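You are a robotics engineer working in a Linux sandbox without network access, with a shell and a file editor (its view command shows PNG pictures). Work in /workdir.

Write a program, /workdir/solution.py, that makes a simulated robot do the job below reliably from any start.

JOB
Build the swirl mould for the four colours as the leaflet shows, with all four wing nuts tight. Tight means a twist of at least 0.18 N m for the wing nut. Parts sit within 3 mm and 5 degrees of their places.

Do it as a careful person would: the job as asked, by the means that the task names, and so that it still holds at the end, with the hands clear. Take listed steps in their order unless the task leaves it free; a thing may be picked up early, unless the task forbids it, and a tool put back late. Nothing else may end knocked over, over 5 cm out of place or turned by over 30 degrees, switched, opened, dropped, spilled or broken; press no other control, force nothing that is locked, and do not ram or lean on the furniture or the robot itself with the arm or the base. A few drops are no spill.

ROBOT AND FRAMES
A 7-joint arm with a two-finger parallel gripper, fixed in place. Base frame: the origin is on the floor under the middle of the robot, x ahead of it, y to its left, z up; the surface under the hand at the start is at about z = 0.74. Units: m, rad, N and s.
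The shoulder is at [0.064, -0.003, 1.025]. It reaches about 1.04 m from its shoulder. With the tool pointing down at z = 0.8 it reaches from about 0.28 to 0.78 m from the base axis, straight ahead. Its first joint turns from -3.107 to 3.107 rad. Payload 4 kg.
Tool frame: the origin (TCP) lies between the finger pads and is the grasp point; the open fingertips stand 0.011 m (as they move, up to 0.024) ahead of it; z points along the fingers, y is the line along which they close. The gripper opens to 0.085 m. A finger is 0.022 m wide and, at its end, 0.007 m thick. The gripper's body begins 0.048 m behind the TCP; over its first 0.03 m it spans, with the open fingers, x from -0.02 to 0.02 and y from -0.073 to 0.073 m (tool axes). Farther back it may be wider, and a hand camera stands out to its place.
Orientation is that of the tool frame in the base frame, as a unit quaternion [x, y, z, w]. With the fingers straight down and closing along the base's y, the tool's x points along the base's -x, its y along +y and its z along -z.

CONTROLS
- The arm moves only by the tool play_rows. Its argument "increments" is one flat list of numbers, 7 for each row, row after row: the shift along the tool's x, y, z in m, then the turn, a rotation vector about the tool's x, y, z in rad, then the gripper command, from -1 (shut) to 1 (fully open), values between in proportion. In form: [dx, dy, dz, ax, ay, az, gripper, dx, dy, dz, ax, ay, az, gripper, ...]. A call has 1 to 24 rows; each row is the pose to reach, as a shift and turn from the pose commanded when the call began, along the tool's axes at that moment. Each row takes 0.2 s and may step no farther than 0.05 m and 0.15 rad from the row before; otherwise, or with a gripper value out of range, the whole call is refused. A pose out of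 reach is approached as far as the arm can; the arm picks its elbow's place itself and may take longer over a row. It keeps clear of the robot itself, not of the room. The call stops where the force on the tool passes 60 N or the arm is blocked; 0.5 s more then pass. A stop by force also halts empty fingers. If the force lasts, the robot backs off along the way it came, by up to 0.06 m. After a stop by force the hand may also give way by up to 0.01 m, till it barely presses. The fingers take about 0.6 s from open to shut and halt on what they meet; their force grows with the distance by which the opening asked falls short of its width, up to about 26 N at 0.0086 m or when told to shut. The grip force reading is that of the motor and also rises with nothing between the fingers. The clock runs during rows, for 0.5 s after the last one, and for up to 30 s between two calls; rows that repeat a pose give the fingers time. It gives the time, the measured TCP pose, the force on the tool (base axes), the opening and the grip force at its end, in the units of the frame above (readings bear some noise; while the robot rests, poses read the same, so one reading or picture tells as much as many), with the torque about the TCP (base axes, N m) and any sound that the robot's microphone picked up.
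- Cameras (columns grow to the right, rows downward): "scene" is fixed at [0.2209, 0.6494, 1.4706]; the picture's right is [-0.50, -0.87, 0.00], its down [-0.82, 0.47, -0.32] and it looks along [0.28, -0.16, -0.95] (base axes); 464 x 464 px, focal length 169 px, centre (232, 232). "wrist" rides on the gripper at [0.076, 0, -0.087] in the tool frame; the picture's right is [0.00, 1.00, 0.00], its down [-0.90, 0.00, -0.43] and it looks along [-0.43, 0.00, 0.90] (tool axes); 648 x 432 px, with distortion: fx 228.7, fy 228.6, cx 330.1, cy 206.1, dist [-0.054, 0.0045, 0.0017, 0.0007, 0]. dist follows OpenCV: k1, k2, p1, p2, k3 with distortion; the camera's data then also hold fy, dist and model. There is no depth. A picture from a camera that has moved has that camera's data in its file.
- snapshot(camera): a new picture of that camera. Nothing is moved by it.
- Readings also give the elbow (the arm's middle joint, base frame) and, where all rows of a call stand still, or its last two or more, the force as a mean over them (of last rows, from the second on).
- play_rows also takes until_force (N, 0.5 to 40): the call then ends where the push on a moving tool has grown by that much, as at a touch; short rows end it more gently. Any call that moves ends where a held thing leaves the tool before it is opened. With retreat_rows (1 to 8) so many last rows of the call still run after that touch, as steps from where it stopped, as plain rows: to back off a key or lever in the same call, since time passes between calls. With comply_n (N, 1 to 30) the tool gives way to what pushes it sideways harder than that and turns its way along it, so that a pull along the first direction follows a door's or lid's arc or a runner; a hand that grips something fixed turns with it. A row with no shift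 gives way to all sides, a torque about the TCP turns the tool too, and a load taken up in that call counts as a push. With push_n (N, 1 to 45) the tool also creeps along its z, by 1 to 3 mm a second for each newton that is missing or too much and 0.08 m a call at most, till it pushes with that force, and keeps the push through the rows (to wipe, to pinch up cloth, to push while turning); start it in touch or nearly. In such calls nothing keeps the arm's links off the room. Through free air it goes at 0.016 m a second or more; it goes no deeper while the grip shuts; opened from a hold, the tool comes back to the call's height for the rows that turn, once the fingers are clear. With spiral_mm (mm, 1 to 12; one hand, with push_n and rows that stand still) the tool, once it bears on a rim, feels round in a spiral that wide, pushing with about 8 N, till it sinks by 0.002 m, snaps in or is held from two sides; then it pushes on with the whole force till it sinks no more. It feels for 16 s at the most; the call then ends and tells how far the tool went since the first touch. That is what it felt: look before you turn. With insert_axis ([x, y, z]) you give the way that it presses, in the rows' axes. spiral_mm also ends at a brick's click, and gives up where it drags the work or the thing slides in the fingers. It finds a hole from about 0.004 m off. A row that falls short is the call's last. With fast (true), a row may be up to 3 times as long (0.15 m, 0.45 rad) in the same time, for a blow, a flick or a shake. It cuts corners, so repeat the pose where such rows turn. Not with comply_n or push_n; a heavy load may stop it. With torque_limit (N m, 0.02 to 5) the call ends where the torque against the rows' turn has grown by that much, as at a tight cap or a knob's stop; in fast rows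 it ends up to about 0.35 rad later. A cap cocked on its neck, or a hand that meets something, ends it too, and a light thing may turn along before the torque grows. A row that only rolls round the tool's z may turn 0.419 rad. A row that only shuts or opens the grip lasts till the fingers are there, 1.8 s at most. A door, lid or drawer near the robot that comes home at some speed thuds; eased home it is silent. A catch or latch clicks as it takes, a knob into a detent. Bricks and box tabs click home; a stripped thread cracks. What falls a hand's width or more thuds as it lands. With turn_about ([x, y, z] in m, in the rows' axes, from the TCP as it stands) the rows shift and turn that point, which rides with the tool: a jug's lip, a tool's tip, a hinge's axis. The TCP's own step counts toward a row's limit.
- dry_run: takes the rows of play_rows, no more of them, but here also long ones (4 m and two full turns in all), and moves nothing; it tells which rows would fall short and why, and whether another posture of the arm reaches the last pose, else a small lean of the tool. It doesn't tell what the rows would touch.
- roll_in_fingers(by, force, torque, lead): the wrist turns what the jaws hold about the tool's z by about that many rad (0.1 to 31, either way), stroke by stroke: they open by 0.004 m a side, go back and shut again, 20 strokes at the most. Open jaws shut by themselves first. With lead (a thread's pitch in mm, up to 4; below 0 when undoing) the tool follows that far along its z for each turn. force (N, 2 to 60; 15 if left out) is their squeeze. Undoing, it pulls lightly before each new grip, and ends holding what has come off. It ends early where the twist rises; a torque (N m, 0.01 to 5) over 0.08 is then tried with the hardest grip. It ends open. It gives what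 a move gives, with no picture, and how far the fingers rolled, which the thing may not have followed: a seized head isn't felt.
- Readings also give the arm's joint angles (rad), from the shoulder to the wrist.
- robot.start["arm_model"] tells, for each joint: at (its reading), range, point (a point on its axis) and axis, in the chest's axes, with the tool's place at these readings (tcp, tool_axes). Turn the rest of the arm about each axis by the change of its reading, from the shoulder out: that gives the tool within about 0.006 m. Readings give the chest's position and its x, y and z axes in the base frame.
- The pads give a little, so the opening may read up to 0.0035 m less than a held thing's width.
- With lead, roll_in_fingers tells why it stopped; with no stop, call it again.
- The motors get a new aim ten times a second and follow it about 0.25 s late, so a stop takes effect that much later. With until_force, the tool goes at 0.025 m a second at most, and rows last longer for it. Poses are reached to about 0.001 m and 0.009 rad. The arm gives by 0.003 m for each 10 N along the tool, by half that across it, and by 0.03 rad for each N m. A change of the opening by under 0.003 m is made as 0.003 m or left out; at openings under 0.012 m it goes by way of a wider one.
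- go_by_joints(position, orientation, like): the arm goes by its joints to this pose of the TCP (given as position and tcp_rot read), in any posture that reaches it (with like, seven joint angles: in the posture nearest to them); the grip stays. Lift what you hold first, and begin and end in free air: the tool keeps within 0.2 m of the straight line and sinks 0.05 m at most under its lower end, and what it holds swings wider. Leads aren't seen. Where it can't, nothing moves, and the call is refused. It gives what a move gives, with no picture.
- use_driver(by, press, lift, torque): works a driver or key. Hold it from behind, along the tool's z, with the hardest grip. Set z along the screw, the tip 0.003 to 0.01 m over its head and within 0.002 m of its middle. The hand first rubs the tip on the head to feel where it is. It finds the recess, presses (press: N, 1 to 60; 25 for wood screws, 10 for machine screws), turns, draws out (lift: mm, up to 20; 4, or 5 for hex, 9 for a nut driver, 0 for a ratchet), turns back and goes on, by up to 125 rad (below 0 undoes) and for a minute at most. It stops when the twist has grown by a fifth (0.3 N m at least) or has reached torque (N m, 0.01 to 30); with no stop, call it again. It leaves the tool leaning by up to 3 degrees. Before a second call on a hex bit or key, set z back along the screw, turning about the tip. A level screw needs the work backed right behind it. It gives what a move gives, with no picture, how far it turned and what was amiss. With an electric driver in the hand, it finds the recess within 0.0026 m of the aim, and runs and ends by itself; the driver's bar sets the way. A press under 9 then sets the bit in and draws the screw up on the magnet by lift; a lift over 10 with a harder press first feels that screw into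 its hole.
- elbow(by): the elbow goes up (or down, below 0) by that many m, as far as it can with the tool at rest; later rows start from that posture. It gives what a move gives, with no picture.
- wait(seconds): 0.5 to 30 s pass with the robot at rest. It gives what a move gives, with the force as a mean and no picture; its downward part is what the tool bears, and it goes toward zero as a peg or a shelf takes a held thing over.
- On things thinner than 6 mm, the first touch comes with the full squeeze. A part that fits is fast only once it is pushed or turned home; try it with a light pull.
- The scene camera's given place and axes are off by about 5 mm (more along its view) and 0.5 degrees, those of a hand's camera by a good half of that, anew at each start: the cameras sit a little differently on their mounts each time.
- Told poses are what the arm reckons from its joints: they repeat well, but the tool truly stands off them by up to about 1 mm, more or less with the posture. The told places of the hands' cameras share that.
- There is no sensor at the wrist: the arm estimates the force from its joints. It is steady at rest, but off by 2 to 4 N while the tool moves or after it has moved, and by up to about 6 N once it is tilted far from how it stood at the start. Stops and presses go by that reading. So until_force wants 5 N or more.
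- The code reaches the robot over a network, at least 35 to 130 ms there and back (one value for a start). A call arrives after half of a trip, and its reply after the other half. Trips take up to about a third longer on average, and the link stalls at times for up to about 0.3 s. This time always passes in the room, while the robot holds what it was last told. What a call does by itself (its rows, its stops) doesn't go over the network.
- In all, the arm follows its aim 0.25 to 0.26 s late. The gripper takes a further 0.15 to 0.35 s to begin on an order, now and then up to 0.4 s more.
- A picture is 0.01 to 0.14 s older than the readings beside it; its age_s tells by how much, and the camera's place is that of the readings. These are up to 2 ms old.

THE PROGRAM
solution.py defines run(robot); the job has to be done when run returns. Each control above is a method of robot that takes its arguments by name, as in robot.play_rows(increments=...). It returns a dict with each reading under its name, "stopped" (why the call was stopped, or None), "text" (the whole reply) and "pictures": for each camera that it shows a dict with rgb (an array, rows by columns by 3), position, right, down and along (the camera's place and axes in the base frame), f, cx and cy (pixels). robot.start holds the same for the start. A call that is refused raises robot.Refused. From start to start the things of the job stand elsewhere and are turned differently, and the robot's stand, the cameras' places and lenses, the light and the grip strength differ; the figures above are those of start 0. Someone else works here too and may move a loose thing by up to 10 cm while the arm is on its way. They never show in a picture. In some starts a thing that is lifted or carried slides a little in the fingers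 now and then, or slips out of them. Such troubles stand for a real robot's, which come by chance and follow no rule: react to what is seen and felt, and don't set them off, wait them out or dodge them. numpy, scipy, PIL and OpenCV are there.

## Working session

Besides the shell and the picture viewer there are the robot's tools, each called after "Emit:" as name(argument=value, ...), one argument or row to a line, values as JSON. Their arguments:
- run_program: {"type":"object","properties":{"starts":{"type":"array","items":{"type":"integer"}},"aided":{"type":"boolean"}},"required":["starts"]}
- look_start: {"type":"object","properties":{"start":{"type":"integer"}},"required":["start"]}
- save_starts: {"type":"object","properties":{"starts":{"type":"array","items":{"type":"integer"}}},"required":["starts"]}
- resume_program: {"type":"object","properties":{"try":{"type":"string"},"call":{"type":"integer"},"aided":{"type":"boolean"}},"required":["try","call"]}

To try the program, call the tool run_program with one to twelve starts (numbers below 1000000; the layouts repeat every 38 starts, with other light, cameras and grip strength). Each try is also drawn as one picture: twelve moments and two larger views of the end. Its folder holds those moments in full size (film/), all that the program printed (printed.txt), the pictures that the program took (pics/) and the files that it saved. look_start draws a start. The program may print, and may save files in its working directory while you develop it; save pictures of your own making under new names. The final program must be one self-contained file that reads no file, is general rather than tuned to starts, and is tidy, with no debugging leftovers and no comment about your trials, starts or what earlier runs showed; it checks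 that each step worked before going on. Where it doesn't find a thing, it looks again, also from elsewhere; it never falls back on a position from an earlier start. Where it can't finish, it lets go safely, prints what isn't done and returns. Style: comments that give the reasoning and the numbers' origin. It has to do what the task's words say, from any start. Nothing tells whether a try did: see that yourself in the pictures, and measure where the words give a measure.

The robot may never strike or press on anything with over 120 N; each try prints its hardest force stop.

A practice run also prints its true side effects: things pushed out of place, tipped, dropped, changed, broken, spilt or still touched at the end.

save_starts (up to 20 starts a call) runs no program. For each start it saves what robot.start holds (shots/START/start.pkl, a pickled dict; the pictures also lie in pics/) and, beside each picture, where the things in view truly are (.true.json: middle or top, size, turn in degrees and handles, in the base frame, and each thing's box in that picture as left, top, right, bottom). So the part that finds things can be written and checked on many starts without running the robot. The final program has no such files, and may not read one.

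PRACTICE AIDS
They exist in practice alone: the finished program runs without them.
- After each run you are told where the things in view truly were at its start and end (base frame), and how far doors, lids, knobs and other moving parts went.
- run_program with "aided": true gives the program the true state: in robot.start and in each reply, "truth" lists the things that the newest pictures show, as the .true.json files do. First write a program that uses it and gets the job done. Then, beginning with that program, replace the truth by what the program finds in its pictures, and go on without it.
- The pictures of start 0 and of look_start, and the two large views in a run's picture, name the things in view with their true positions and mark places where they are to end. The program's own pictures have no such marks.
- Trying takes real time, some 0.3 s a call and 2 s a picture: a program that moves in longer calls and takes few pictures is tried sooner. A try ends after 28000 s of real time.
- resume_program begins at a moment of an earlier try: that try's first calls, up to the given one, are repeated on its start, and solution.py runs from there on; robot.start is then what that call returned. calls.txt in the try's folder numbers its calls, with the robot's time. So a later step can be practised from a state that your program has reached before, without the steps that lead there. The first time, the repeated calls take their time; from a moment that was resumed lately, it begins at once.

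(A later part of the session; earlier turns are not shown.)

```bash
cd /workdir; cat src/50_plan.py
```

```text
# ---------------------------------------------------------------------------
# Planning: what stands where, how a part can be held, and the ways between.
# ---------------------------------------------------------------------------


class Thing:
    def __init__(self, shape, T, seat=None):
        self.shape, self.pose = shape, T
        self.seat = seat  # its place in the base's frame, once it is built in
        self.tight = shape is not NUT
        self.cleared = False  # whether it has been looked to that it is out of the mould's way

    @property
    def boxes(self):
        return placed(self.shape.boxes, self.pose)


ROBOT = np.vstack([box((-100, -15), (125, 210), (700, 1600)), box((-10, 130), (-70, 70), (700, 1100))])  # mast, column
BOARD_HALF = WALL_BOARD.boxes[0, 4, :2]


class World:
    def __init__(self, table):
        self.table = table
        self.things = []
        self.clutter = NO_BOXES  # places that aren't bare, though nothing known stands there
        self.keep_out = NO_BOXES  # no part is set down here

    @property
    def room(self):
        """The table's plane, its ends and back as walls (the room's walls and a cupboard stand there), and the robot."""
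        x, y = TABLE_HALF / MM
        around = np.vstack([box((-x - 300, x), (-y, y), (-100, 0)), box((x, x + 200), (-y, y), (0, 900)),
                            box((-x - 300, x), (y, y + 200), (0, 900)), box((-x, x), (-y - 200, -y), (0, 900))])
        return np.vstack([placed(around, self.table), ROBOT])

    def all_of(self, *shapes):
        return [thing for thing in self.things if not shapes or thing.shape in shapes]

    def loose(self, *shapes):
        return [thing for thing in self.all_of(*shapes) if thing.seat is None]

    def built(self, *shapes):
        return [thing for thing in self.all_of(*shapes) if thing.seat is not None]

    @property
    def base(self):
        return self.all_of(BASE)[0]

    def move_mould(self, T):
        change = T @ inv(self.base.pose)
        for thing in self.built():
            thing.pose = change @ thing.pose

    def boxes(self, *without):
        return np.vstack([NO_BOXES] + [thing.boxes for thing in self.things if thing not in without])

    def touched_by(self, boxes, thing):
        """The other loose parts that these boxes cut into."""
        return [other for other in self.loose(*SEATS) if other is not thing and clearance(boxes, other.boxes) < -2 * MM]

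    def in_the_way(self, thing):
        """What a part that is set down has to keep clear of: all but the boards' own slabs."""
        boards = self.all_of(WALL_BOARD, DIVIDER_BOARD)
        return np.vstack([self.boxes(thing, *boards), self.keep_out, self.clutter] + [board.boxes[1:] for board in boards])

    def obstacles(self, *without):
        """Heights are known better than places, so these are sunk by 2 mm: MARGIN then leaves 1 mm overhead."""
        return placed(np.vstack([self.room, self.boxes(*without)]), shift(z=-2 * MM))

    def headroom(self, boxes, thing):
        """How far boxes can sink before they meet anything but this thing, counted up to 3 mm."""
        below = np.vstack([self.room, self.boxes(thing)])
        return next((far for far in np.arange(-2, 3, 0.25) * MM if clearance(placed(boxes, shift(z=-far)), below) < 0), 3 * MM)

    def ground(self, points, margin):
        """The height of the one flat top, table or board, that lies under all these points, or None."""
        def depth(T, half):
            return (half - np.abs(carry(inv(T), points)[:, :2])).min(1)

        for board in self.all_of(WALL_BOARD, DIVIDER_BOARD):
            inside = depth(board.pose, BOARD_HALF)
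            if inside.max() > -margin:
                return TABLE + BOARD_TOP * MM if inside.min() > margin else None
        return TABLE if depth(self.table, TABLE_HALF).min() > margin else None


MARGIN = 3 * MM
STAND_OFF = 0.06  # the hand looks from this far back before it takes hold
PULL_OUT = 0.035  # more than the deepest holder, 25 mm
CROWDED = 0.04  # nearer to the mould than this, the hand can't lean enough to stand a lying part up
OVERHEAD = TABLE + 0.135  # nothing but the leaflet stands higher than the mould's 114 mm

Grasp = namedtuple("Grasp", "pose width cost")
ACROSS = {"x": turn_z(np.pi / 2), "y": np.eye(4), "z": turn_x(np.pi / 2)}


def grasps(shape, axis, width, contact, bites, cost=0.0, leans=range(-70, 71, 10), aside=(0,), spare=3, skews=(0,)):
    """Holds across one of the part's axes, or so many degrees askew of it.

    The pads' tips pass the contact point by a bite, and it lies aside of their middle (both in mm). A hold has
    to keep some mm of both pads on the part to spare, for what the arm may be off; a short bite costs.
    """
    half, tip = width / 2, fingertip(width * MM) / MM
    sure = [box((spare - 11, 11 - spare), (side * half - 1, side * half + 1), (tip - 34, tip - spare)) for side in (-1, 1)]
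    found = []
    for skew, lean, bite, off, flip in itertools.product(skews, leans, bites, aside, (0, np.pi)):
        T = (pose(np.array(contact) * MM, skew * DEG * UP) @ ACROSS[axis] @ turn_y(np.pi - lean * DEG)
             @ shift(off * MM, 0, (bite - tip) * MM) @ turn_z(flip))
        if max(clearance(placed(pad, T), shape.boxes) for pad in sure) < 0 < clearance(placed(hand((width + 1) * MM), T), shape.boxes):
            found.append(Grasp(T, width * MM, cost + 0.7 * (bites[0] - bite) / (bites[0] - bites[-1] + 2) + abs(off) / 50))
    return found


def half_turn(axis, height):
    return shift(z=height * MM) @ pose(turn=np.pi * np.eye(3)["xyz".index(axis)]) @ shift(z=-height * MM)


AROUND = range(-180, 180, 10)
SIDEWAYS = [side * lean for side in (-1, 1) for lean in range(40, 111, 10)]
# The first hold of each part is the usual one. The others serve where it lies on its side or far off.
GRASPS = {
    WALL: [grasp for x in (0, -20, 20) for grasp in grasps(WALL, "y", 20, (x, 0, 55), (16,), abs(x) / 50)]
    + grasps(WALL, "z", 70, (0, 0, 35), (7, 4, 1, -3, -7), 1, AROUND),
    PIN: grasps(PIN, "y", 10, (0, 0, 95), (5, 2)) + grasps(PIN, "y", 10, (0, 0, 85), (3, 0), 0.5),
    END: grasps(END, "y", 12, (0, 0, 57), (12,)) + grasps(END, "y", 12, (-33, 0, 57), (10,), 0.5)
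    + grasps(END, "y", 12, (33, 0, 57), (10,), 0.5) + grasps(END, "z", 70, (0, 0, 35), (4, 0, -2, -4), 1, AROUND),
    # Held by the tab's edges, a divider shows the camera its face. Lying flat, it offers no more than its 3 mm.
    DIVIDER: grasps(DIVIDER, "x", 38, (TAB_X, 0, 83), (9, 6, 3), 0, range(-110, 111, 10))
    + grasps(DIVIDER, "x", 38, (TAB_X, 0, 83), (0.3,), 1.5, SIDEWAYS, (-11, -5, 0, 5, 11), spare=0),
    COMB: grasps(COMB, "y", 22, (0, 0, 22), (3.5, 1, -2), 0, AROUND)
    + [grasp for x in (-32, 32) for grasp in grasps(COMB, "y", 22, (x, 0, 22), (3.5,), 0.5)]
    + [grasp for x in (-55, 55) for grasp in grasps(COMB, "z", 11, (x, 0, 22.5), (6, 2, -2), 1, AROUND)]
    + grasps(COMB, "z", 28, (0, 0, 14), (6,), 1, AROUND),
    BAR: [grasp for x in (0, -17, 17, -34, 34)
          for grasp in grasps(BAR, "y", 30, (x, 0, 4), (2.5, 0.5, -1.5), abs(x) / 60)],
    # A lying nut's barrel may roll on by 11 degrees, which lowers one wing.
    NUT: grasps(NUT, "x", 34.6, (0, 0, 15), (6, 4.5, 3), 0, AROUND, (0, -6, 6))
    + grasps(NUT, "x", 34.6, (0, 0, 15), (6, 4.5), 0.2, SIDEWAYS, (0, -6, 6), skews=(-11, 11))
    + grasps(NUT, "z", 20.8, (0, 0, 10.4), (5, 2), 1, AROUND)
    + [grasp for y in (-4, 4) for grasp in grasps(NUT, "z", 10.3, (0, y, 5.15), (1.4, 0.4), 1, AROUND, (0, -5, 5))],
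}
# To slide the mould, a wall may also be held beside the comb, and by so little that a finger fits in beside a divider.
HAUL_GRASPS = [grasp for x in (-65, -45, 45, 65) for grasp in grasps(WALL, "y", 20, (x, 0, 65), (4,), 2)]


@functools.cache
def odd_grasps(shape):
    """More holds, for a part that has fallen among other things: all along its edges, and by its faces all round."""
    def along(axis, width, places, bites):
        return [grasp for contact in places for grasp in grasps(shape, axis, width, contact, bites, 2, range(-180, 180, 15), spare=spare)]

    spare = 0.5 if shape is DIVIDER else 2
    if shape is WALL:  # held farther out than this, its weight would turn it in the fingers
        return (along("z", 70, [(x, 0, 35) for x in (-75, -50, -25, 25, 50, 75)], (2, -4))
                + along("y", 20, [(x, 0, 60) for x in (-75, -45, 0, 45, 75)], (3,)))
    if shape is END:
        return (along("z", 70, [(x, 0, 35) for x in (-42, -20, 20, 42)], (3, -2))
                + along("y", 12, [(x, 0, z) for x in (-39, 0, 39) for z in (35, 63)], (4,)))
    if shape is DIVIDER:
        return (along("z", 70, [(x, 0, 35) for x in (-100, -65, -30, 0, 25, 95)], (4, 0.3))
                + along("y", 3, [(TAB_X, 0, 88), (-101, 0, 35), (101, 0, 35)]
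                        + [(x, 0, z) for x in (-101, -50, 0, 50, 101) for z in (7, 63)], (4,)))
    if shape is PIN:
        return along("y", 10, [(0, 0, z) for z in (50, 65, 80)], (3, 0))
    if shape is BAR:
        return (along("y", 30, [(x, 0, 4) for x in (0, 20, 40, 58)], (2.5, -1))
                + along("z", 8, [(x, 9, 4) for x in (0, 30, 57)], (3,)))
    if shape is COMB:
        return (along("y", 22, [(x, 0, z) for x, z in ((20, 22), (40, 22), (58, 22), (31, 7), (10, 7))], (3, 0))
                + along("z", 28, [(x, 0, 14) for x in (-31, 31)], (5, -3)))
    return along("y", 3, [(13, 0, 15)], (4,)) + along("y", 14.6, [(0, 0, 5)], (3, 1))


# Turns that leave a part looking the same.
SAME = {
    WALL: [np.eye(4), half_turn("y", 35)],
    PIN: [turn_z(angle * DEG) @ flip for angle in range(0, 360, 15) for flip in (np.eye(4), half_turn("y", 50))],
    END: [np.eye(4), half_turn("y", 35)],
    DIVIDER: [np.eye(4)],
    COMB: [np.eye(4), turn_z(np.pi)],
    BAR: [np.eye(4)] + [half_turn(axis, 4) for axis in "xyz"],
    NUT: [np.eye(4), turn_z(np.pi)],
}
# Tilts, in degrees about its length, from which a part let go on the table falls upright.
# Comb and nut would tip the other way at some 35 degrees, a bar at 75.
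TILTS = {COMB: (0, -16, 16, -22, 22, -27, 27), NUT: (0, -10, 10, -18, 18), BAR: (0, -20, 20, -40, 40, -60, 60)}
# Where one move can't stand a part up, it rests so in between. A flat wall or end can only be taken
# by its edges, one of which it has to stand on; stood on its short side, it can be taken by its faces.
RESTS = {WALL: [turn_y(np.pi / 2), turn_x(np.pi / 2)], END: [turn_y(np.pi / 2), turn_x(np.pi / 2)],
         DIVIDER: [turn_x(np.pi / 2), turn_x(-np.pi / 2)],
         PIN: [turn_x(np.pi / 2)], COMB: [turn_x(np.pi / 2), turn_x(np.pi)], NUT: [turn_x(np.pi / 2)], BAR: []}


def tipped(shape, T, ground):
    """How a part comes to lie that is let go at a tilt."""
    if abs(T[2, 2]) < np.cos((max(TILTS.get(shape, [0])) + 5) * DEG):
        return T
    return resting(shape, about_middle(shape, T, unit(np.cross(T[:3, 2], UP * T[2, 2])) * np.arccos(min(abs(T[2, 2]), 1))), ground)


def strain(T):
    """How awkward a pose is for the arm: infinite out of reach, and growing near the joints' stops."""
    angles = joints(T)
    if angles is None:
        return np.inf
    nearness = 1 - np.minimum(angles - JOINT_LOW, JOINT_HIGH - angles) / (0.2, 0.2, 1, 0.3, 0.5, 0.3, 0.8)
    return (np.maximum(nearness, 0) ** 2).sum()


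SIGHT = unit(np.array([-0.076, 0, 0.087 + 0.015]))  # from the hand camera to the fingertips, in the tool frame


def effort(tool, rise):
    """Cost of a tool pose that is reached along the fingers and left straight up, or the other way round."""
    cost = strain(tool) if tool[2, 2] < 0.05 else np.inf
    if cost < np.inf:
        cost = max(cost, strain(tool @ shift(z=-STAND_OFF)), strain(moved(tool, rise * UP)))
    slant = math.acos(-tool[2, :3] @ SIGHT)  # a picture from the side tells little of how far off a thing is
    return cost + 2 * (1 + tool[2, 2]) + max(0, slant - 55 * DEG)


def opening_for(tool, width, rise, obstacles):
    """The widest useful opening with which the hand fits in at this pose, or None."""
    def free(opening, poses):
        boxes = hand(opening)
        return all(clearance(placed(boxes, T), obstacles, 2 * MARGIN) >= MARGIN for T in poses)

    if free(width, [moved(tool, far * UP) for far in spaced(0, rise, 0.03)]):
        for spare in (22 * MM, 14 * MM, 8 * MM):
            if free(min(width + spare, WIDEST), [tool @ shift(z=-far) for far in spaced(0, STAND_OFF, 0.02)]):
                return min(width + spare, WIDEST)
    return None


Stop = namedtuple("Stop", "cost part opening")  # the part's pose where the hand takes or leaves it
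Hold = namedtuple("Hold", "grasp take")
Move = namedtuple("Move", "cost grasp take leave")


def look_alikes(shape, poses):
    return (np.array(poses)[:, None] @ np.array(SAME[shape])).reshape(-1, 4, 4)


def stops(poses, grasp, rise, obstacles):
    """Those of a part's poses that the hand can serve with this grasp, the cheapest first."""
    tools = poses @ grasp.pose
    heights = (tools[:, 2, :3] @ hand_corners(grasp.width).T).min(1) + tools[:, 2, 3]
    options = [(effort(tools[i], rise) + 4 * (1 - np.abs(poses[i, 2, :3]).max()), i) for i in np.nonzero(heights > TABLE)[0]]
    for cost, i in sorted(options):
        if cost < np.inf and (opening := opening_for(tools[i], grasp.width, rise, obstacles)):
            yield Stop(cost + 30 * (grasp.width + 22 * MM - opening), poses[i], opening)


def best_stop(poses, grasp, rise, obstacles):
    return next(stops(poses, grasp, rise, obstacles), None)


def holds_for(shape, T, obstacles, choice=None):
    """All grasps with which a part can be taken from this pose; if there are none, those that just graze something."""
    poses = look_alikes(shape, [T])
    for graze in (0, MARGIN):
        slim = obstacles.copy()
        slim[:, 4] -= np.minimum(graze * (np.abs(slim[:, :3, 2]) < 0.5), slim[:, 4])
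        holds = [Hold(grasp, best_stop(poses, grasp, PULL_OUT, slim)) for grasp in choice or GRASPS[shape]]
        holds = [Hold(grasp, take._replace(cost=take.cost + graze / MM)) for grasp, take in holds if take]
        if holds:
            break
    return holds


def best_move(shape, holds, goals, rise, obstacles):
    """The cheapest way to bring a part to one of the goals with one of these holds, or None."""
    if not goals:
        return None
    goals = look_alikes(shape, goals)
    bounds = [grasp.cost + take.cost + 2 + 2 * (goals[:, 2, :3] @ grasp.pose[:3, 2]).min() for grasp, take in holds]
    best = None
    for i in np.argsort(bounds):
        if best and bounds[i] >= best.cost:
            break
        grasp, take = holds[i]
        leave = best_stop(goals, grasp, rise, obstacles)
        if leave and (not best or grasp.cost + take.cost + leave.cost < best.cost):
            best = Move(grasp.cost + take.cost + leave.cost, grasp, take, leave)
    return best


def free_spots(world, thing, count=12):
    """Places on the table or on a board, within easy reach and with most room around them."""
    boxes = world.in_the_way(thing)
    probe = box((-1, 1), (-1, 1), (0, 60))
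    rated = []
    for radius in np.arange(0.34, 0.74, 0.02):
        for azimuth in heading(world.table[:3, 0]) + np.arange(-1.5, 1.5, 0.02 / radius):
            spot = from_polar(azimuth, radius, TABLE, 0)[:3, 3]
            if azimuth < LEFTMOST and world.ground(spot[None], 0.035):
                rated.append((abs(radius - 0.54) / 5 - clearance(placed(probe, pose(spot)), boxes, 0.08), spot))
    spots = []
    for _, spot in sorted(rated, key=lambda option: option[0]):
        if len(spots) < count and all(np.linalg.norm(spot - other) > 0.07 for other in spots):
            spots.append(spot)
    return spots


def set_down_poses(world, thing, spot, turn):
    """A part's poses on a spot, turned so and then all the way round, where it keeps clear of other things."""
    boxes, poses = world.in_the_way(thing), []
    for yaw in range(0, 360, 15):
        T = turn_z(yaw * DEG) @ turn
        T = moved(T, spot - middle(thing.shape, T))
        height = world.ground(corners(placed(thing.shape.boxes, T)), 0.01)
        if height:
            T = resting(thing.shape, T, height)
            own = placed(thing.shape.boxes, T)
            if clearance(own, boxes) > 0.012 and clearance(own, world.keep_out[-1:], 0.1) > CROWDED:
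                poses.append(T)
    return poses


def at_holders(world, thing, upright):
    """Poses of a divider that stands in its board's holders, or that lies across them with room under its tab."""
    if upright:
        local = [seat_at(x, y, BOARD_TOP, yaw) for x, y, yaw in itertools.product(SLOTS_X, (0, -20, 20), (-90, 90))]
    else:
        local = [seat_at(x, y, SLOT_TOP + 1.5, yaw) @ turn_x(tilt * DEG) @ shift(z=-35 * MM)
                 for x, y, yaw, tilt in itertools.product((46, 84), (-30, 0, 30), (-90, 90), (-90, 90))]
    boards = world.all_of(DIVIDER_BOARD)
    others = world.boxes(thing, *boards)
    return [board.pose @ T for board in boards for T in local if clearance(placed(DIVIDER.boxes, board.pose @ T), others) > 1.5 * MM]


def best_set_down(world, thing, holds, spots, urgent=False):
    """A move to a free spot that stands the part up or, failing that, rests it so that the next move can stand or fit it.

    A divider can stand only in its holders. If it is urgent that the part leaves its place, any rest will do.
    """
    shape, obstacles = thing.shape, np.vstack([world.obstacles(thing), world.keep_out[-1:]])
    if shape is DIVIDER:
        standing = [at_holders(world, thing, True)] * (len(spots) + 1)
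        rests = [(at_holders(world, thing, False), standing[0])]
    else:
        standing = [[T for tilt in TILTS.get(shape, (0,)) for T in set_down_poses(world, thing, spot, turn_x(tilt * DEG))]
                    for spot in spots]
        rests = []
    for goals in standing[:1 if shape is DIVIDER else None]:
        if move := best_move(shape, holds, goals, PULL_OUT, obstacles):
            return move
    elsewhere = ((set_down_poses(world, thing, spot, rest), goals) for rest in RESTS[shape] for spot, goals in zip(spots, standing))
    for poses, goals in itertools.chain(rests, elsewhere):
        while move := best_move(shape, holds, poses, PULL_OUT, obstacles):
            then = holds_for(shape, move.leave.part, obstacles)
            if (urgent or best_move(shape, then, goals, PULL_OUT, obstacles)
                    or any(best_fitting(world, thing, then, seat) for seat in open_seats(world, shape))):
                return move
            poses = [T for T in poses if np.any(np.greater(gap(nearest_like(shape, T, move.leave.part), move.leave.part), (0.05, 20 * DEG)))]
    return None


SHOVE_RUN_UP, SHOVE_RISE = 7 * MM, 0.05


def ends_of_shoves(world, thing):
    """How far and which way a part can be slid without meeting anything, and what room it gains by that."""
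    def room(T):
        own = placed(shape.boxes, T)
        above = np.vstack([moved_boxes for height in (0.012, 0.04, 0.07) for moved_boxes in [placed(own, shift(z=height))]])
        return clearance(above, obstacles, 0.06) - max(0, np.hypot(*(middle(shape, T) - SHOULDER)[:2]) - 0.64) / 2

    shape, obstacles = thing.shape, world.obstacles(thing)
    least = min(0, clearance(thing.boxes, obstacles)) - MM
    axes = [heading(axis) for axis in thing.pose[:3, :3].T if abs(axis[2]) < 0.7] + [heading(world.base.pose[:3, 0])]
    for angle in np.unique(np.round([(axis + turn * DEG) % (2 * np.pi) for axis in axes for turn in range(0, 360, 45)], 1)):
        way = turn_z(angle)[:3, 0]
        for length in np.arange(0.005, 0.23, 0.005):
            T = moved(thing.pose, length * way)
            if (clearance(placed(shape.boxes, T), obstacles) < least
                    or np.any(np.abs(carry(inv(world.table), middle(shape, T))[:2]) > TABLE_HALF - 0.08) and way @ world.table[:3, 0] < 0.3):
                break
            if round(length / 0.005) % 5 == 0:
                yield room(resting(shape, T, min(lowest(shape, T), TABLE + PLATE * MM))) - length / 12, way, length


def best_shove(world, thing, random):
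    """Tool poses before and after the shut fingers slide a part to where there is more room round it, or None."""
    obstacles, own, centre = world.obstacles(thing), thing.boxes, middle(thing.shape, thing.pose)
    heights = sorted({TABLE + level * MM + 1.5 * MM for level in (0, BOARD_TOP, PLATE)} | {centre[2] - 1.5 * MM}, key=lambda z: abs(z - centre[2] + 0.003))
    slants = sorted(itertools.product((0, -20, 20, -40, 40), (0, -15, 15, -30, 30), (0, 180)), key=lambda slant: np.hypot(*slant[:2]))
    for _, way, length in sorted(ends_of_shoves(world, thing), key=lambda end: random.normal(0, 0.004) - end[0]):
        for (lean, roll, turn), height in itertools.product(slants, heights):
            T = pose(centre, heading(way) * UP) @ turn_x(roll * DEG) @ turn_y(np.pi - lean * DEG) @ turn_z(turn * DEG) @ shift(z=-fingertip(0))
            T = moved(T, (height - carry(T, hand_corners(0))[:, 2].min()) * UP)
            if joints(T) is None or clearance(placed(hand(0), T), own) > -MM:
                continue
            while (room := clearance(placed(hand(0), T), own)) < SHOVE_RUN_UP - MM:
                T = moved(T, (room - SHOVE_RUN_UP) * way)
            path = [moved(T, far * way) for far in spaced(0, length + SHOVE_RUN_UP, 0.015)]
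            if all(joints(P) is not None and clearance(placed(hand(0), P), obstacles, 2 * MARGIN) >= MARGIN
                   for P in path + [moved(end, rise * UP) for end in (T, path[-1]) for rise in (SHOVE_RISE / 2, SHOVE_RISE)]):
                return T, path[-1]
    return None


def nearest_like(shape, T, other):
    """The look-alike of the pose T that is nearest to the other."""
    return min(look_alikes(shape, [T]), key=lambda like: gap(like, other)[1])


def climb(T, height, radius):
    """Poses from T up to a height, drawn in towards the robot where the reach ends, and at last to the radius."""
    polar = to_polar(T)
    poses = [T]
    for polar[2] in spaced(polar[2], max(height, polar[2]), 0.02)[1:]:
        while joints(from_polar(*polar)) is None and polar[1] > 0.4:
            polar[1] -= 0.005
        poses.append(from_polar(*polar))
    polar[1] = min(polar[1], radius)
    return poses + [from_polar(*polar)]


def route(start, goal, load, obstacles):
    """Rows up, across and down that keep the load (boxes in the tool frame) clear, or None."""
    def room(T):
        return clearance(placed(load, T), obstacles, 0.02)

    def level(T):
        return T[2, 3] + OVERHEAD - corners(placed(load, T))[:, 2].min()

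    def fine(poses, least):
        angles = [joints(T, SLACK) for T in poses[1:]]
        return (all(a is not None for a in angles) and np.abs(np.diff(angles, axis=0)).max(initial=0) < 0.7
                and all(room(T) > least for T in poses))

    # Beside something tall, the hand may have to draw back along its fingers first, or to go round it.
    bulges = np.random.default_rng(0).normal(size=(12, 7)) * (0.1, 0.15, 0, 0.2, 0.3, 0.3, 0.3)
    for bulge, back, extra, radius in itertools.product([0, *bulges], (0, 2), (0, 0.04, 0.09, 0.16), (1, 0.58, 0.46)):
        up, down = ([T @ shift(z=-0.03 * i) for i in range(back)] + climb(T @ shift(z=-0.03 * back), level(T) + extra, radius)
                    for T in (start, goal))
        if fine(up, min(room(start), 0.012) - 2 * MM) and fine(down, min(room(goal), 0.012) - 2 * MM):
            across = [at_height(T, max(T[2, 3], level(T))) for T in arc(up[-1], down[-1], bulge)]
            if fine(across, min(room(up[-1]), room(down[-1])) - 5 * MM):
                # The arm lags and would cut the corners, so it gets a row to catch up at each.
                return rows_along(up) + [up[-1]] + rows_along(across) + [down[-1]] + rows_along(down[::-1])
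    return None
```

```bash
cd /workdir; cat src/60_mould.py src/30_shapes.py
```

```text
# ---------------------------------------------------------------------------
# The mould: where each part belongs, in the base's frame.
# ---------------------------------------------------------------------------

RIM = PLATE + WALL_HEIGHT  # the top of walls, ends and dividers
PIN_FOOT = 8


def seat_at(x, y, z, yaw):
    return pose(np.array([x, y, z]) * MM, (0, 0, yaw * DEG))


# The leaflet's steps. The +y side of walls and ends, with the grooves, looks inwards. The outer
# dividers have their tabs at one end and the middle one at the other.
SEATS = {
    WALL: [seat_at(0, -ROW_Y, PLATE, 0), seat_at(0, ROW_Y, PLATE, 180)],
    PIN: [seat_at(0, y, PIN_FOOT, 0) for y in (-ROW_Y, ROW_Y)],
    END: [seat_at(END_X, 0, PLATE, 90), seat_at(-END_X, 0, PLATE, -90)],
    DIVIDER: [seat_at(0, -PITCH, PLATE, 0), seat_at(0, 0, PLATE, 180), seat_at(0, PITCH, PLATE, 0)],
    COMB: [seat_at(0, 0, RIM - 17, 90)],
    BAR: [seat_at(x, 0, RIM, 90) for x in (-STUD_X, STUD_X)],
    NUT: [seat_at(x, y, RIM + 8, 0) for x, y in STUDS],
}
# How far above its seat a part first meets what it has to slide over or into.
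ENTRY = {WALL: (STUD_TOP - PLATE) * MM, PIN: (RIM - PIN_FOOT) * MM, END: WALL_HEIGHT * MM, DIVIDER: WALL_HEIGHT * MM,
         COMB: (PIN_FOOT + 100 - RIM) * MM, BAR: (STUD_TOP - RIM) * MM, NUT: (STUD_TOP - RIM - 8) * MM}
THREAD = 6 * MM  # a nut slides on till it is this far above the bar
HOVER = 7 * MM  # above the entry, while the part is lined up
# The parts that guide another one in, and how far from its middle they do so.
GUIDES = {PIN: (WALL, 0), END: (WALL, 46 * MM), DIVIDER: (END, 108 * MM), COMB: (PIN, ROW_Y * MM)}
SCREW_REACH = 0.689  # a nut is looked at and turned with the tool straight down, which reaches this far


def open_seats(world, shape):
    return [seat for seat in SEATS[shape] if not any(thing.seat is seat for thing in world.built())]


def lined_up(world, shape, seat):
    """A seat in the robot's frame, shifted and turned by the play that its guides have taken up."""
    T = world.base.pose @ seat
    if shape not in GUIDES:
        return T
    kind, half = GUIDES[shape]
    offsets = []
    for side in (-1, 1):
        point = carry(T, (side * half, 0, RIM * MM - seat[2, 3]))
        guide = min(world.built(kind), key=lambda thing: np.linalg.norm(thing.pose[:2, 3] - point[:2]))
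        drawn = nearest_like(kind, world.base.pose @ guide.seat, guide.pose)
        offsets.append((carry(guide.pose @ inv(drawn), point) - point) @ T[:3, :3])
    (x0, y0, _), (x1, y1, _) = offsets
    return T @ shift((x0 + x1) / 2, (y0 + y1) / 2) @ turn_z((y1 - y0) / (2 * half) if half else 0)


def due(world):
    """The kind of part that the leaflet asks for next, or None."""
    return next((shape for shape in SEATS if open_seats(world, shape)), None)


def best_fitting(world, thing, holds, seat):
    """The cheapest move of a part into a seat, or None. A nut is left where its thread begins, at any turn."""
    shape, T = thing.shape, world.base.pose @ seat
    goals = [T @ pose(THREAD * UP, spin * DEG * UP) for spin in range(0, 180, 20)] if shape is NUT else [T]
    return best_move(shape, holds, goals, ENTRY[shape] + HOVER - (goals[0] - T)[2, 3], world.obstacles(thing))


def pairing(world, shape):
    """Loose parts matched with open seats so that the last one too can be put in; the easiest pair first."""
    things, seats = world.loose(shape), open_seats(world, shape)
    costs = np.full((len(things), len(seats)), 99.0)
    for i, thing in enumerate(things):
        holds = holds_for(shape, thing.pose, world.obstacles(thing))
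        for j, seat in enumerate(seats):
            move = best_fitting(world, thing, holds, seat)
            costs[i, j] = move.cost if move else costs[i, j]
    return [(things[i], seats[j]) for i, j in sorted(zip(*linear_sum_assignment(costs)), key=lambda pair: costs[pair])]


def lying_on(world, thing):
    """The loose parts that would be lifted along with this one."""
    return world.touched_by(np.vstack([placed(thing.boxes, shift(z=rise)) for rise in spaced(3 * MM, PULL_OUT, 0.01)]), thing)


def lying_on_mould(world):
    return world.touched_by(placed(box((-145, 145), (-66, 66), (PLATE, 130)), world.base.pose), None)


def site(path):
    """The room that the base sweeps on a path, and that the finished mould takes at its end."""
    return np.vstack([placed(BASE.boxes[:1], T) for T in path] + [placed(box((-145, 145), (-66, 66), (0, 120)), path[-1])])


def crowded(world, thing):
    """Whether a small part lies in the mould's way, or so near that its walls would keep the hand from it."""
    def ease(*more):
        holds = holds_for(thing.shape, thing.pose, np.vstack([world.obstacles(thing), *more]))
        return min((hold.grasp.cost + hold.take.cost for hold in holds), default=np.inf)

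    room = clearance(thing.boxes, world.keep_out, 0.1)
    return room < (CROWDED if abs(thing.pose[2, 2]) < 0.7 else 0.01) or room < 0.1 and ease(world.keep_out) > ease() + 0.6


def stud_reach(T):
    return np.hypot(*(carry(T, [(x * MM, y * MM, 0) for x, y in STUDS]) - SHOULDER)[:, :2].T).max()


def haul_path(world, movable):
    """Poses of the base for a short slide that brings all studs within reach, past all but the movable things."""
    start = world.base.pose
    # The mould is easy to hold while it is empty, so it is slid then, with room to spare for later nudges.
    if stud_reach(start) <= SCREW_REACH - (0 if world.built(PIN) else 6 * MM):
        return [start]
    boxes = np.vstack([world.boxes(*world.built(), *movable), world.clutter])
    least = min(4 * MM, clearance(placed(BASE.boxes, start), boxes) - 0.5 * MM)
    along, aside = (world.table[:3, axis] for axis in (0, 1))

    def slid(pull, side, turn):
        return moved(start @ turn_z(turn), side * aside - pull * along)

    def free(T):
        plate = placed(BASE.boxes, T)
        return clearance(plate, boxes, 0.01) > least and world.ground(corners(plate[:1]), 0.001) == TABLE

    options = itertools.product(np.arange(0, 0.25, 0.01), np.arange(-20, 21) * 4 * MM, np.arange(-30, 31) * 2 * DEG)
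    for pull, side, turn in sorted(options, key=lambda option: np.hypot(np.hypot(*option[:2]), 0.1 * option[2])):
        goal = slid(pull, side, turn)
        if stud_reach(goal) < SCREW_REACH - 0.018 and free(goal):  # the mould lags behind the hand by up to 12 mm
            for via in (slid(share * pull, side, turn) for share in (1, 0.5, 0)):
                path = rows_along([start, via, goal], 0.01)
                if all(free(T) for T in path):
                    return path
    raise Trouble("there is no room to bring the mould within reach")


# ---------------------------------------------------------------------------
# Shapes. Sizes are written in mm, as measured on the parts in close pictures.
# A set of boxes is an array k x 5 x 3: three axes, the centre and the half sizes.
# ---------------------------------------------------------------------------

TABLE, TABLE_HALF = 0.74, np.array([0.398, 0.667])
NO_BOXES = np.zeros((0, 5, 3))


def box(x, y, z):
    """One box from its spans along the three axes, in mm."""
    low, high = np.sort([x, y, z]).T * MM
    return np.vstack([np.eye(3), (low + high) / 2, (high - low) / 2])[None]


def placed(boxes, T):
    out = boxes.copy()
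    out[:, :4] = boxes[:, :4] @ T[:3, :3].T
    out[:, 3] += T[:3, 3]
    return out


def corners(boxes):
    signs = np.array(list(itertools.product((-1, 1), repeat=3)))
    return (boxes[:, None, 3] + (signs * boxes[:, None, 4]) @ boxes[:, :3]).reshape(-1, 3)


def clearance(A, B, most=0.03):
    """Least gap between two sets of boxes by separating axes, counted up to most. Below 0 they overlap."""
    offset = B[None, :, 3] - A[:, None, 3]
    radii = np.linalg.norm(A[:, 4], axis=1)
    outside = np.abs(np.einsum("abk,bik->abi", offset, B[:, :3])) - B[None, :, 4]
    i, j = np.nonzero(outside.max(2) - radii[:, None] < most)
    if not len(i):
        return most
    a, b = A[i], B[j]
    across = np.cross(a[:, :3, None], b[:, None, :3]).reshape(-1, 9, 3)
    across = np.where(np.linalg.norm(across, axis=2, keepdims=True) > 1e-3, unit(across), a[:, :1])
    axes = np.concatenate([a[:, :3], b[:, :3], across], axis=1)
    spans = sum((np.abs(axes @ c[:, :3].transpose(0, 2, 1)) * c[:, None, 4]).sum(2) for c in (a, b))
    return min(most, (np.abs((axes * offset[i, j, None]).sum(2)) - spans).max(1).min())


def apart(points, boxes):
    """About how far each point lies from the nearest box. Below 0 it is inside."""
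    gaps = [(np.abs((points - centre) @ np.array(axes).T) - half).max(1) for *axes, centre, half in boxes]
    return np.min([np.ones(len(points)), *gaps], axis=0)


def hidden(points, eye, boxes):
    """Which points have a box between them and the eye."""
    if not len(points) or not len(boxes):
        return np.zeros(len(points), bool)
    start = np.einsum("kij,kj->ki", boxes[:, :3], eye - boxes[:, 3])[..., None].astype(np.float32)
    way = (boxes[:, :3] @ (points - eye).T).astype(np.float32) + 1e-9
    half = (boxes[:, 4, :, None] - 0.2 * MM).astype(np.float32)
    one, other = (-half - start) / way, (half - start) / way
    enter, leave = np.minimum(one, other).max(1), np.maximum(one, other).min(1)
    return ((enter < leave) & (enter < 1) & (leave > 0)).any(0)


class Shape:
    """A rigid thing: boxes that enclose it, and samples of its edges and faces to find it by.

    Its origin lies under its middle as it stands in the mould, with x along its length.
    """

    def __init__(self, name, tint, step):
        self.name, self.tint, self.step = name, tint, step
        self.boxes = NO_BOXES
        self.cores = NO_BOXES  # boxes that hide its own edges: those of a rod lie inside it
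        self.edges = np.zeros((0, 4, 3))  # point, tangent, and the normals of the two faces that meet there
        self.radii = np.zeros(0)  # not 0 for a rod's outline, which lies that far to the side of the point
        self.faces = np.zeros((0, 2, 3))  # point and normal
        self.grooves = None  # a shape made of the edges of its notches alone

    def add_edges(self, points, tangent, one, other, radius=0.0):
        rows = np.stack(np.broadcast_arrays(np.asarray(points) * MM, tangent, one, other), axis=1)
        self.edges = np.vstack([self.edges, rows])
        self.radii = np.append(self.radii, np.full(len(rows), radius * MM))

    def add_line(self, start, end, one, other, radius=0.0):
        count = max(1, round(np.linalg.norm(end - start) / self.step))
        self.add_edges(start + np.outer((np.arange(count) + 0.5) / count, end - start), unit(end - start),
                       one, other, radius)

    def block(self, x, y, z, seen=True):
        """A box. Where it is to be seen, its faces are sampled for their colour."""
        new = box(x, y, z)
        self.boxes, self.cores = np.vstack([self.boxes, new]), np.vstack([self.cores, new])
        if seen:
            centre, half = new[0, 3:]
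            counts = np.ceil(half / MM / self.step).astype(int)
            ticks = [h * ((2 * np.arange(n) + 1) / n - 1) for h, n in zip(half, counts)]
            for axis, side in itertools.product(range(3), (-1, 1)):
                grid = itertools.product(*ticks[:axis], [side * half[axis]], *ticks[axis + 1:])
                self.faces = np.vstack([self.faces, [(centre + p, side * np.eye(3)[axis]) for p in grid]])
        return self

    def prism(self, outline, span, on_edge=False):
        """Edges of an outline, given anticlockwise in (x, y) and drawn along z; on_edge: in (x, z), along y."""
        frame = np.array([[1, 0, 0], [0, 0, 1], [0, -1, 0]]) if on_edge else np.eye(3)
        flat = np.array(outline, float) @ frame[:2]
        sides = unit(np.roll(flat, -1, 0) - flat)
        normals = np.cross(sides, frame[2])
        low, high = np.outer(span, frame[2])
        for i, (start, end) in enumerate(zip(flat, np.roll(flat, -1, 0))):
            self.add_line(start + low, end + low, normals[i], -frame[2])
            self.add_line(start + high, end + high, normals[i], frame[2])
            if sides[i - 1] @ normals[i] > 0.8:  # a sharp outer corner
                self.add_line(start + low, start + high, normals[i - 1], normals[i])
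        return self

    def ring(self, x, y, z, diameter, facing, hole=True):
        """The rim of a hole or of a rod's end, in a face that looks up (1) or down (-1)."""
        angles = np.linspace(0, 2 * np.pi, max(10, round(6 * diameter / self.step)), endpoint=False)
        out = np.c_[np.cos(angles), np.sin(angles), 0 * angles]
        self.add_edges((x, y, z) + out * diameter / 2, np.cross(UP, out), facing * UP, facing * UP if hole else out)
        return self

    def bore(self, x, y, z, diameter):
        return self.ring(x, y, z[0], diameter, -1).ring(x, y, z[1], diameter, 1)

    def rod(self, x, y, z, diameter, seen=True):
        radius = diameter / 2
        for side in (-1, 1):
            self.add_line(np.array([x, y, z[0]], float), np.array([x, y, z[1]], float), UP, UP, side * radius)
        if seen:
            self.faces = np.vstack([self.faces, [(np.array([x, y, h]) * MM, 0 * UP) for h in spaced(*z, self.step)]])
        self.block((x - radius, x + radius), (y - radius, y + radius), z, seen=False)
        self.cores[-1, 4, :2] *= 0.7
        return self

    def slab(self, length, width, z, notches=()):
        """A centred block with notches (middle, width, depth) in its +y side."""
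        x, y = length / 2, width / 2
        outline = [(-x, -y), (x, -y), (x, y)]
        if notches:
            self.grooves = Shape("grooves", self.tint, 1.5).block((-x, x), (-y, y), z, seen=False)
        for middle, wide, deep in sorted(notches, reverse=True):
            notch = [(middle + wide / 2, y), (middle + wide / 2, y - deep), (middle - wide / 2, y - deep), (middle - wide / 2, y)]
            outline += notch
            for (start, end), (height, facing) in itertools.product(zip(notch, notch[1:]), zip(z, (-UP, UP))):
                self.grooves.add_line(np.r_[start, height], np.r_[end, height], facing, facing)
            for lip in (notch[0], notch[-1]):
                self.grooves.add_line(np.r_[lip, z[0]], np.r_[lip, z[1]], (0, 1, 0), (0, 1, 0))
        return self.block((-x, x), (-y, y), z).prism(outline + [(-x, y)], z)

    def holder(self, x, y, width, length, top):
        """A block that stands on a board."""
        x0, x1, y0, y1 = x - width / 2, x + width / 2, y - length / 2, y + length / 2
        self.block((x0, x1), (y0, y1), (BOARD_TOP, top), seen=False)
        return self.prism([(x0, y0), (x1, y0), (x1, y1), (x0, y1)], (BOARD_TOP, top))


def mirrored(outline):
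    return [(-x, z) for x, z in reversed(outline)]


BOARD_TOP, PLATE, WALL_HEIGHT, STUD_TOP = 8, 20, 70, 112
STUD_X, ROW_Y, END_X, PITCH = 126, 52, 110, 21
STUDS = list(itertools.product((-STUD_X, STUD_X), (-ROW_Y, ROW_Y)))

BASE = Shape("base", "grey", 8).slab(290, 132, (0, PLATE)).ring(0, ROW_Y, PLATE, 11, 1).ring(0, -ROW_Y, PLATE, 11, 1)
for stud in STUDS:
    BASE.rod(*stud, (PLATE, 87), 5, seen=False).rod(*stud, (87, STUD_TOP), 6, seen=False)
    BASE.ring(*stud, STUD_TOP, 4.5, 1, hole=False)

WALL = Shape("wall", "white", 6).slab(282, 20, (0, WALL_HEIGHT), [(-END_X, 14.6, 5), (END_X, 14.6, 5)])
WALL.bore(-STUD_X, 0, (0, WALL_HEIGHT), 8).bore(STUD_X, 0, (0, WALL_HEIGHT), 8).bore(0, 0, (0, WALL_HEIGHT), 12)

PIN = Shape("pin", "brass", 3).rod(0, 0, (0, 100), 10)
for z, facing in ((0, -1), (100, 1)):  # both ends are chamfered by 1 mm
    PIN.ring(0, 0, z, 8, facing).ring(0, 0, z - facing, 10, facing, hole=False)

END = Shape("end", "pink", 4).slab(92, 12, (0, WALL_HEIGHT), [(x, 5.5, 5) for x in (-PITCH, 0, PITCH)])

TAB_X = 58.6
DIVIDER = Shape("divider", "teal", 5).block((-107.6, 107.6), (-1.5, 1.5), (0, 69.6)).block((TAB_X - 19, TAB_X + 19), (-1.5, 1.5), (69.6, 96))
TAB = [(TAB_X + x, z) for x, z in [(19, 69.6), (19, 92), (15, 96.2), (-15, 96.2), (-19, 92), (-19, 69.6)]]
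DIVIDER.prism([(-107.6, 0), (107.6, 0), (107.6, 69.6), *TAB, (-107.6, 69.6)], (-1.5, 1.5), on_edge=True)

COMB = Shape("comb", "black", 4).slab(126, 22, (17, 28)).bore(-ROW_Y, 0, (17, 28), 11.6).bore(ROW_Y, 0, (17, 28), 11.6)
for tooth in np.array([-1.5, -0.5, 0.5, 1.5]) * PITCH:
    COMB.block((tooth - 8.25, tooth + 8.25), (-11, 11), (0, 17))
    COMB.prism([(tooth + x, z) for x, z in [(-8.25, 17), (-8.25, 4), (-5, 0), (5, 0), (8.25, 4), (8.25, 17)]],
               (-11, 11), on_edge=True)

BAR = Shape("bar", "steel", 4).slab(126, 30, (0, 8)).bore(-ROW_Y, 0, (0, 8), 8).bore(ROW_Y, 0, (0, 8), 8)

WING = [(7, 3.5), (11, 5), (17.3, 13), (17.3, 17.5), (14.5, 20.8), (9.5, 19), (6.3, 11)]
NUT = Shape("nut", "steel", 2).rod(0, 0, (0, 10.3), 14.6).bore(0, 0, (0, 10.3), 6)
NUT.ring(0, 0, 0, 14.6, -1, hole=False).ring(0, 0, 10.3, 14.6, 1, hole=False)
for side, wing in ((1, WING), (-1, mirrored(WING))):
    NUT.block((8 * side, 17.3 * side), (-1.5, 1.5), (10, 20)).prism(wing, (-1.5, 1.5), on_edge=True)

# The parts come on two boards, whose holders stand in the fingers' way.
WALL_BOARD, DIVIDER_BOARD = (Shape(name, "slate", 10).slab(250, 300, (0, BOARD_TOP)) for name in ("wall board", "divider board"))
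for y in (-115, -55):
    WALL_BOARD.rod(95, y, (BOARD_TOP, 34), 19, seen=False).ring(95, y, 34, 11, 1)
for y in (-75, 75):
    WALL_BOARD.holder(35, y, 19, 60, 18)
SLOTS_X, SLOT_TOP = (27, 65, 103), 26
CHEEKS = Shape("holders", "slate", 2)  # the divider board's holders in detail: each is two cheeks with a slot between
for x, y in itertools.product(SLOTS_X, (-70, 70)):
    DIVIDER_BOARD.holder(x, y, 14, 20, SLOT_TOP)
    CHEEKS.holder(x - 4.5, y, 4.7, 19.6, SLOT_TOP - 0.4).holder(x + 4.5, y, 4.7, 19.6, SLOT_TOP - 0.4)
for x in (-95, -30):
    DIVIDER_BOARD.block((x - 10, x + 10), (30, 110), (BOARD_TOP, 16), seen=False)
    for y in (-110, -50):
        DIVIDER_BOARD.block((x - 2, x + 2), (y - 2, y + 2), (BOARD_TOP, 18), seen=False)

# The leaflet's sheet, drawn flat with its lower edge on the x axis. Only its foot stands out against the table.
LEAFLET = Shape("leaflet", "paper", 10).block((-210, 210), (0, 100), (-4, 0)).block((-210, 210), (100, 320), (-4, 0), seen=False)
for start, end, out in (((-210, 0), (210, 0), (0, -1)), ((210, 0), (210, 100), (1, 0)), ((-210, 0), (-210, 100), (-1, 0))):
    LEAFLET.add_line(np.r_[start, 0.0], np.r_[end, 0.0], np.r_[out, 0.0], UP)


def fingertip(opening):
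    """How far the tips stand ahead of the TCP: 11 mm when open, then more as the 57.5 mm links swing in."""
    return 0.011 + np.sqrt(0.0575**2 - (opening / 2 - 0.0057) ** 2) - 0.0441


def fingers(opening):
    """Boxes of both fingers in the tool frame: pad's end, pad's back, knuckle, inner links and the slanted outer link."""
    inner, tip = opening / 2 / MM, fingertip(opening) / MM
    knuckle = np.array([0, inner + 26, tip - 51])
    crank = np.array([0, 57 + 5 * opening / WIDEST, -64 - 23 * opening / WIDEST])
    link = knuckle - crank
    finger = np.vstack([box((-11, 11), (inner, inner + 7.5), (tip - 10, tip)),
                        box((-11, 11), (inner, inner + 14), (tip - 37, tip - 10)),
                        box((-20, 20), (inner, inner + 32), (tip - 57, tip - 37)),
                        box((-20, 20), (0, inner + 26), (-70, -48)), box((-20, 20), (0, 66), (-98, crank[2])),
                        placed(box((-14, 14), (-7, 7), (0, np.linalg.norm(link))),
                               pose(crank * MM, (np.arctan2(-link[1], link[2]), 0, 0)))])
    return np.vstack([finger, placed(finger, turn_z(np.pi))])


def pads(opening):
    """The two pads as the hand camera sees them: 22 x 37.5 x 6.5, with rounded corners at the tip."""
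    inner, tip = opening / 2 / MM, fingertip(opening) / MM
    shape = Shape("pads", "black", 2)
    for span in ((inner, inner + 6.5), (-inner - 6.5, -inner)):
        shape.prism([(-11, tip - 37.5), (11, tip - 37.5), (11, tip - 2), (9, tip), (-9, tip), (-11, tip - 2)], span, True)
        shape.block((-10, 10), span, (tip - 37.5, tip - 1), seen=False)
    return shape


# Behind the fingers: the gripper's body with its plug, the wrist with its own camera housing, the hand camera.
BODY = np.vstack([box((-38, 38), (-43, 43), (-150, -68)), box((-56, -28), (-30, 30), (-125, -80)),
                  box((-46, 46), (-46, 46), (-360, -150)), box((38, 85), (-65, 65), (-185, -140))])
CAMERA = box((30, 105), (-35, 35), (-122, -78))


@functools.cache
def hand(opening):
    return np.vstack([fingers(opening), BODY, CAMERA])


@functools.cache
def hand_corners(opening):
    return corners(hand(opening))
```

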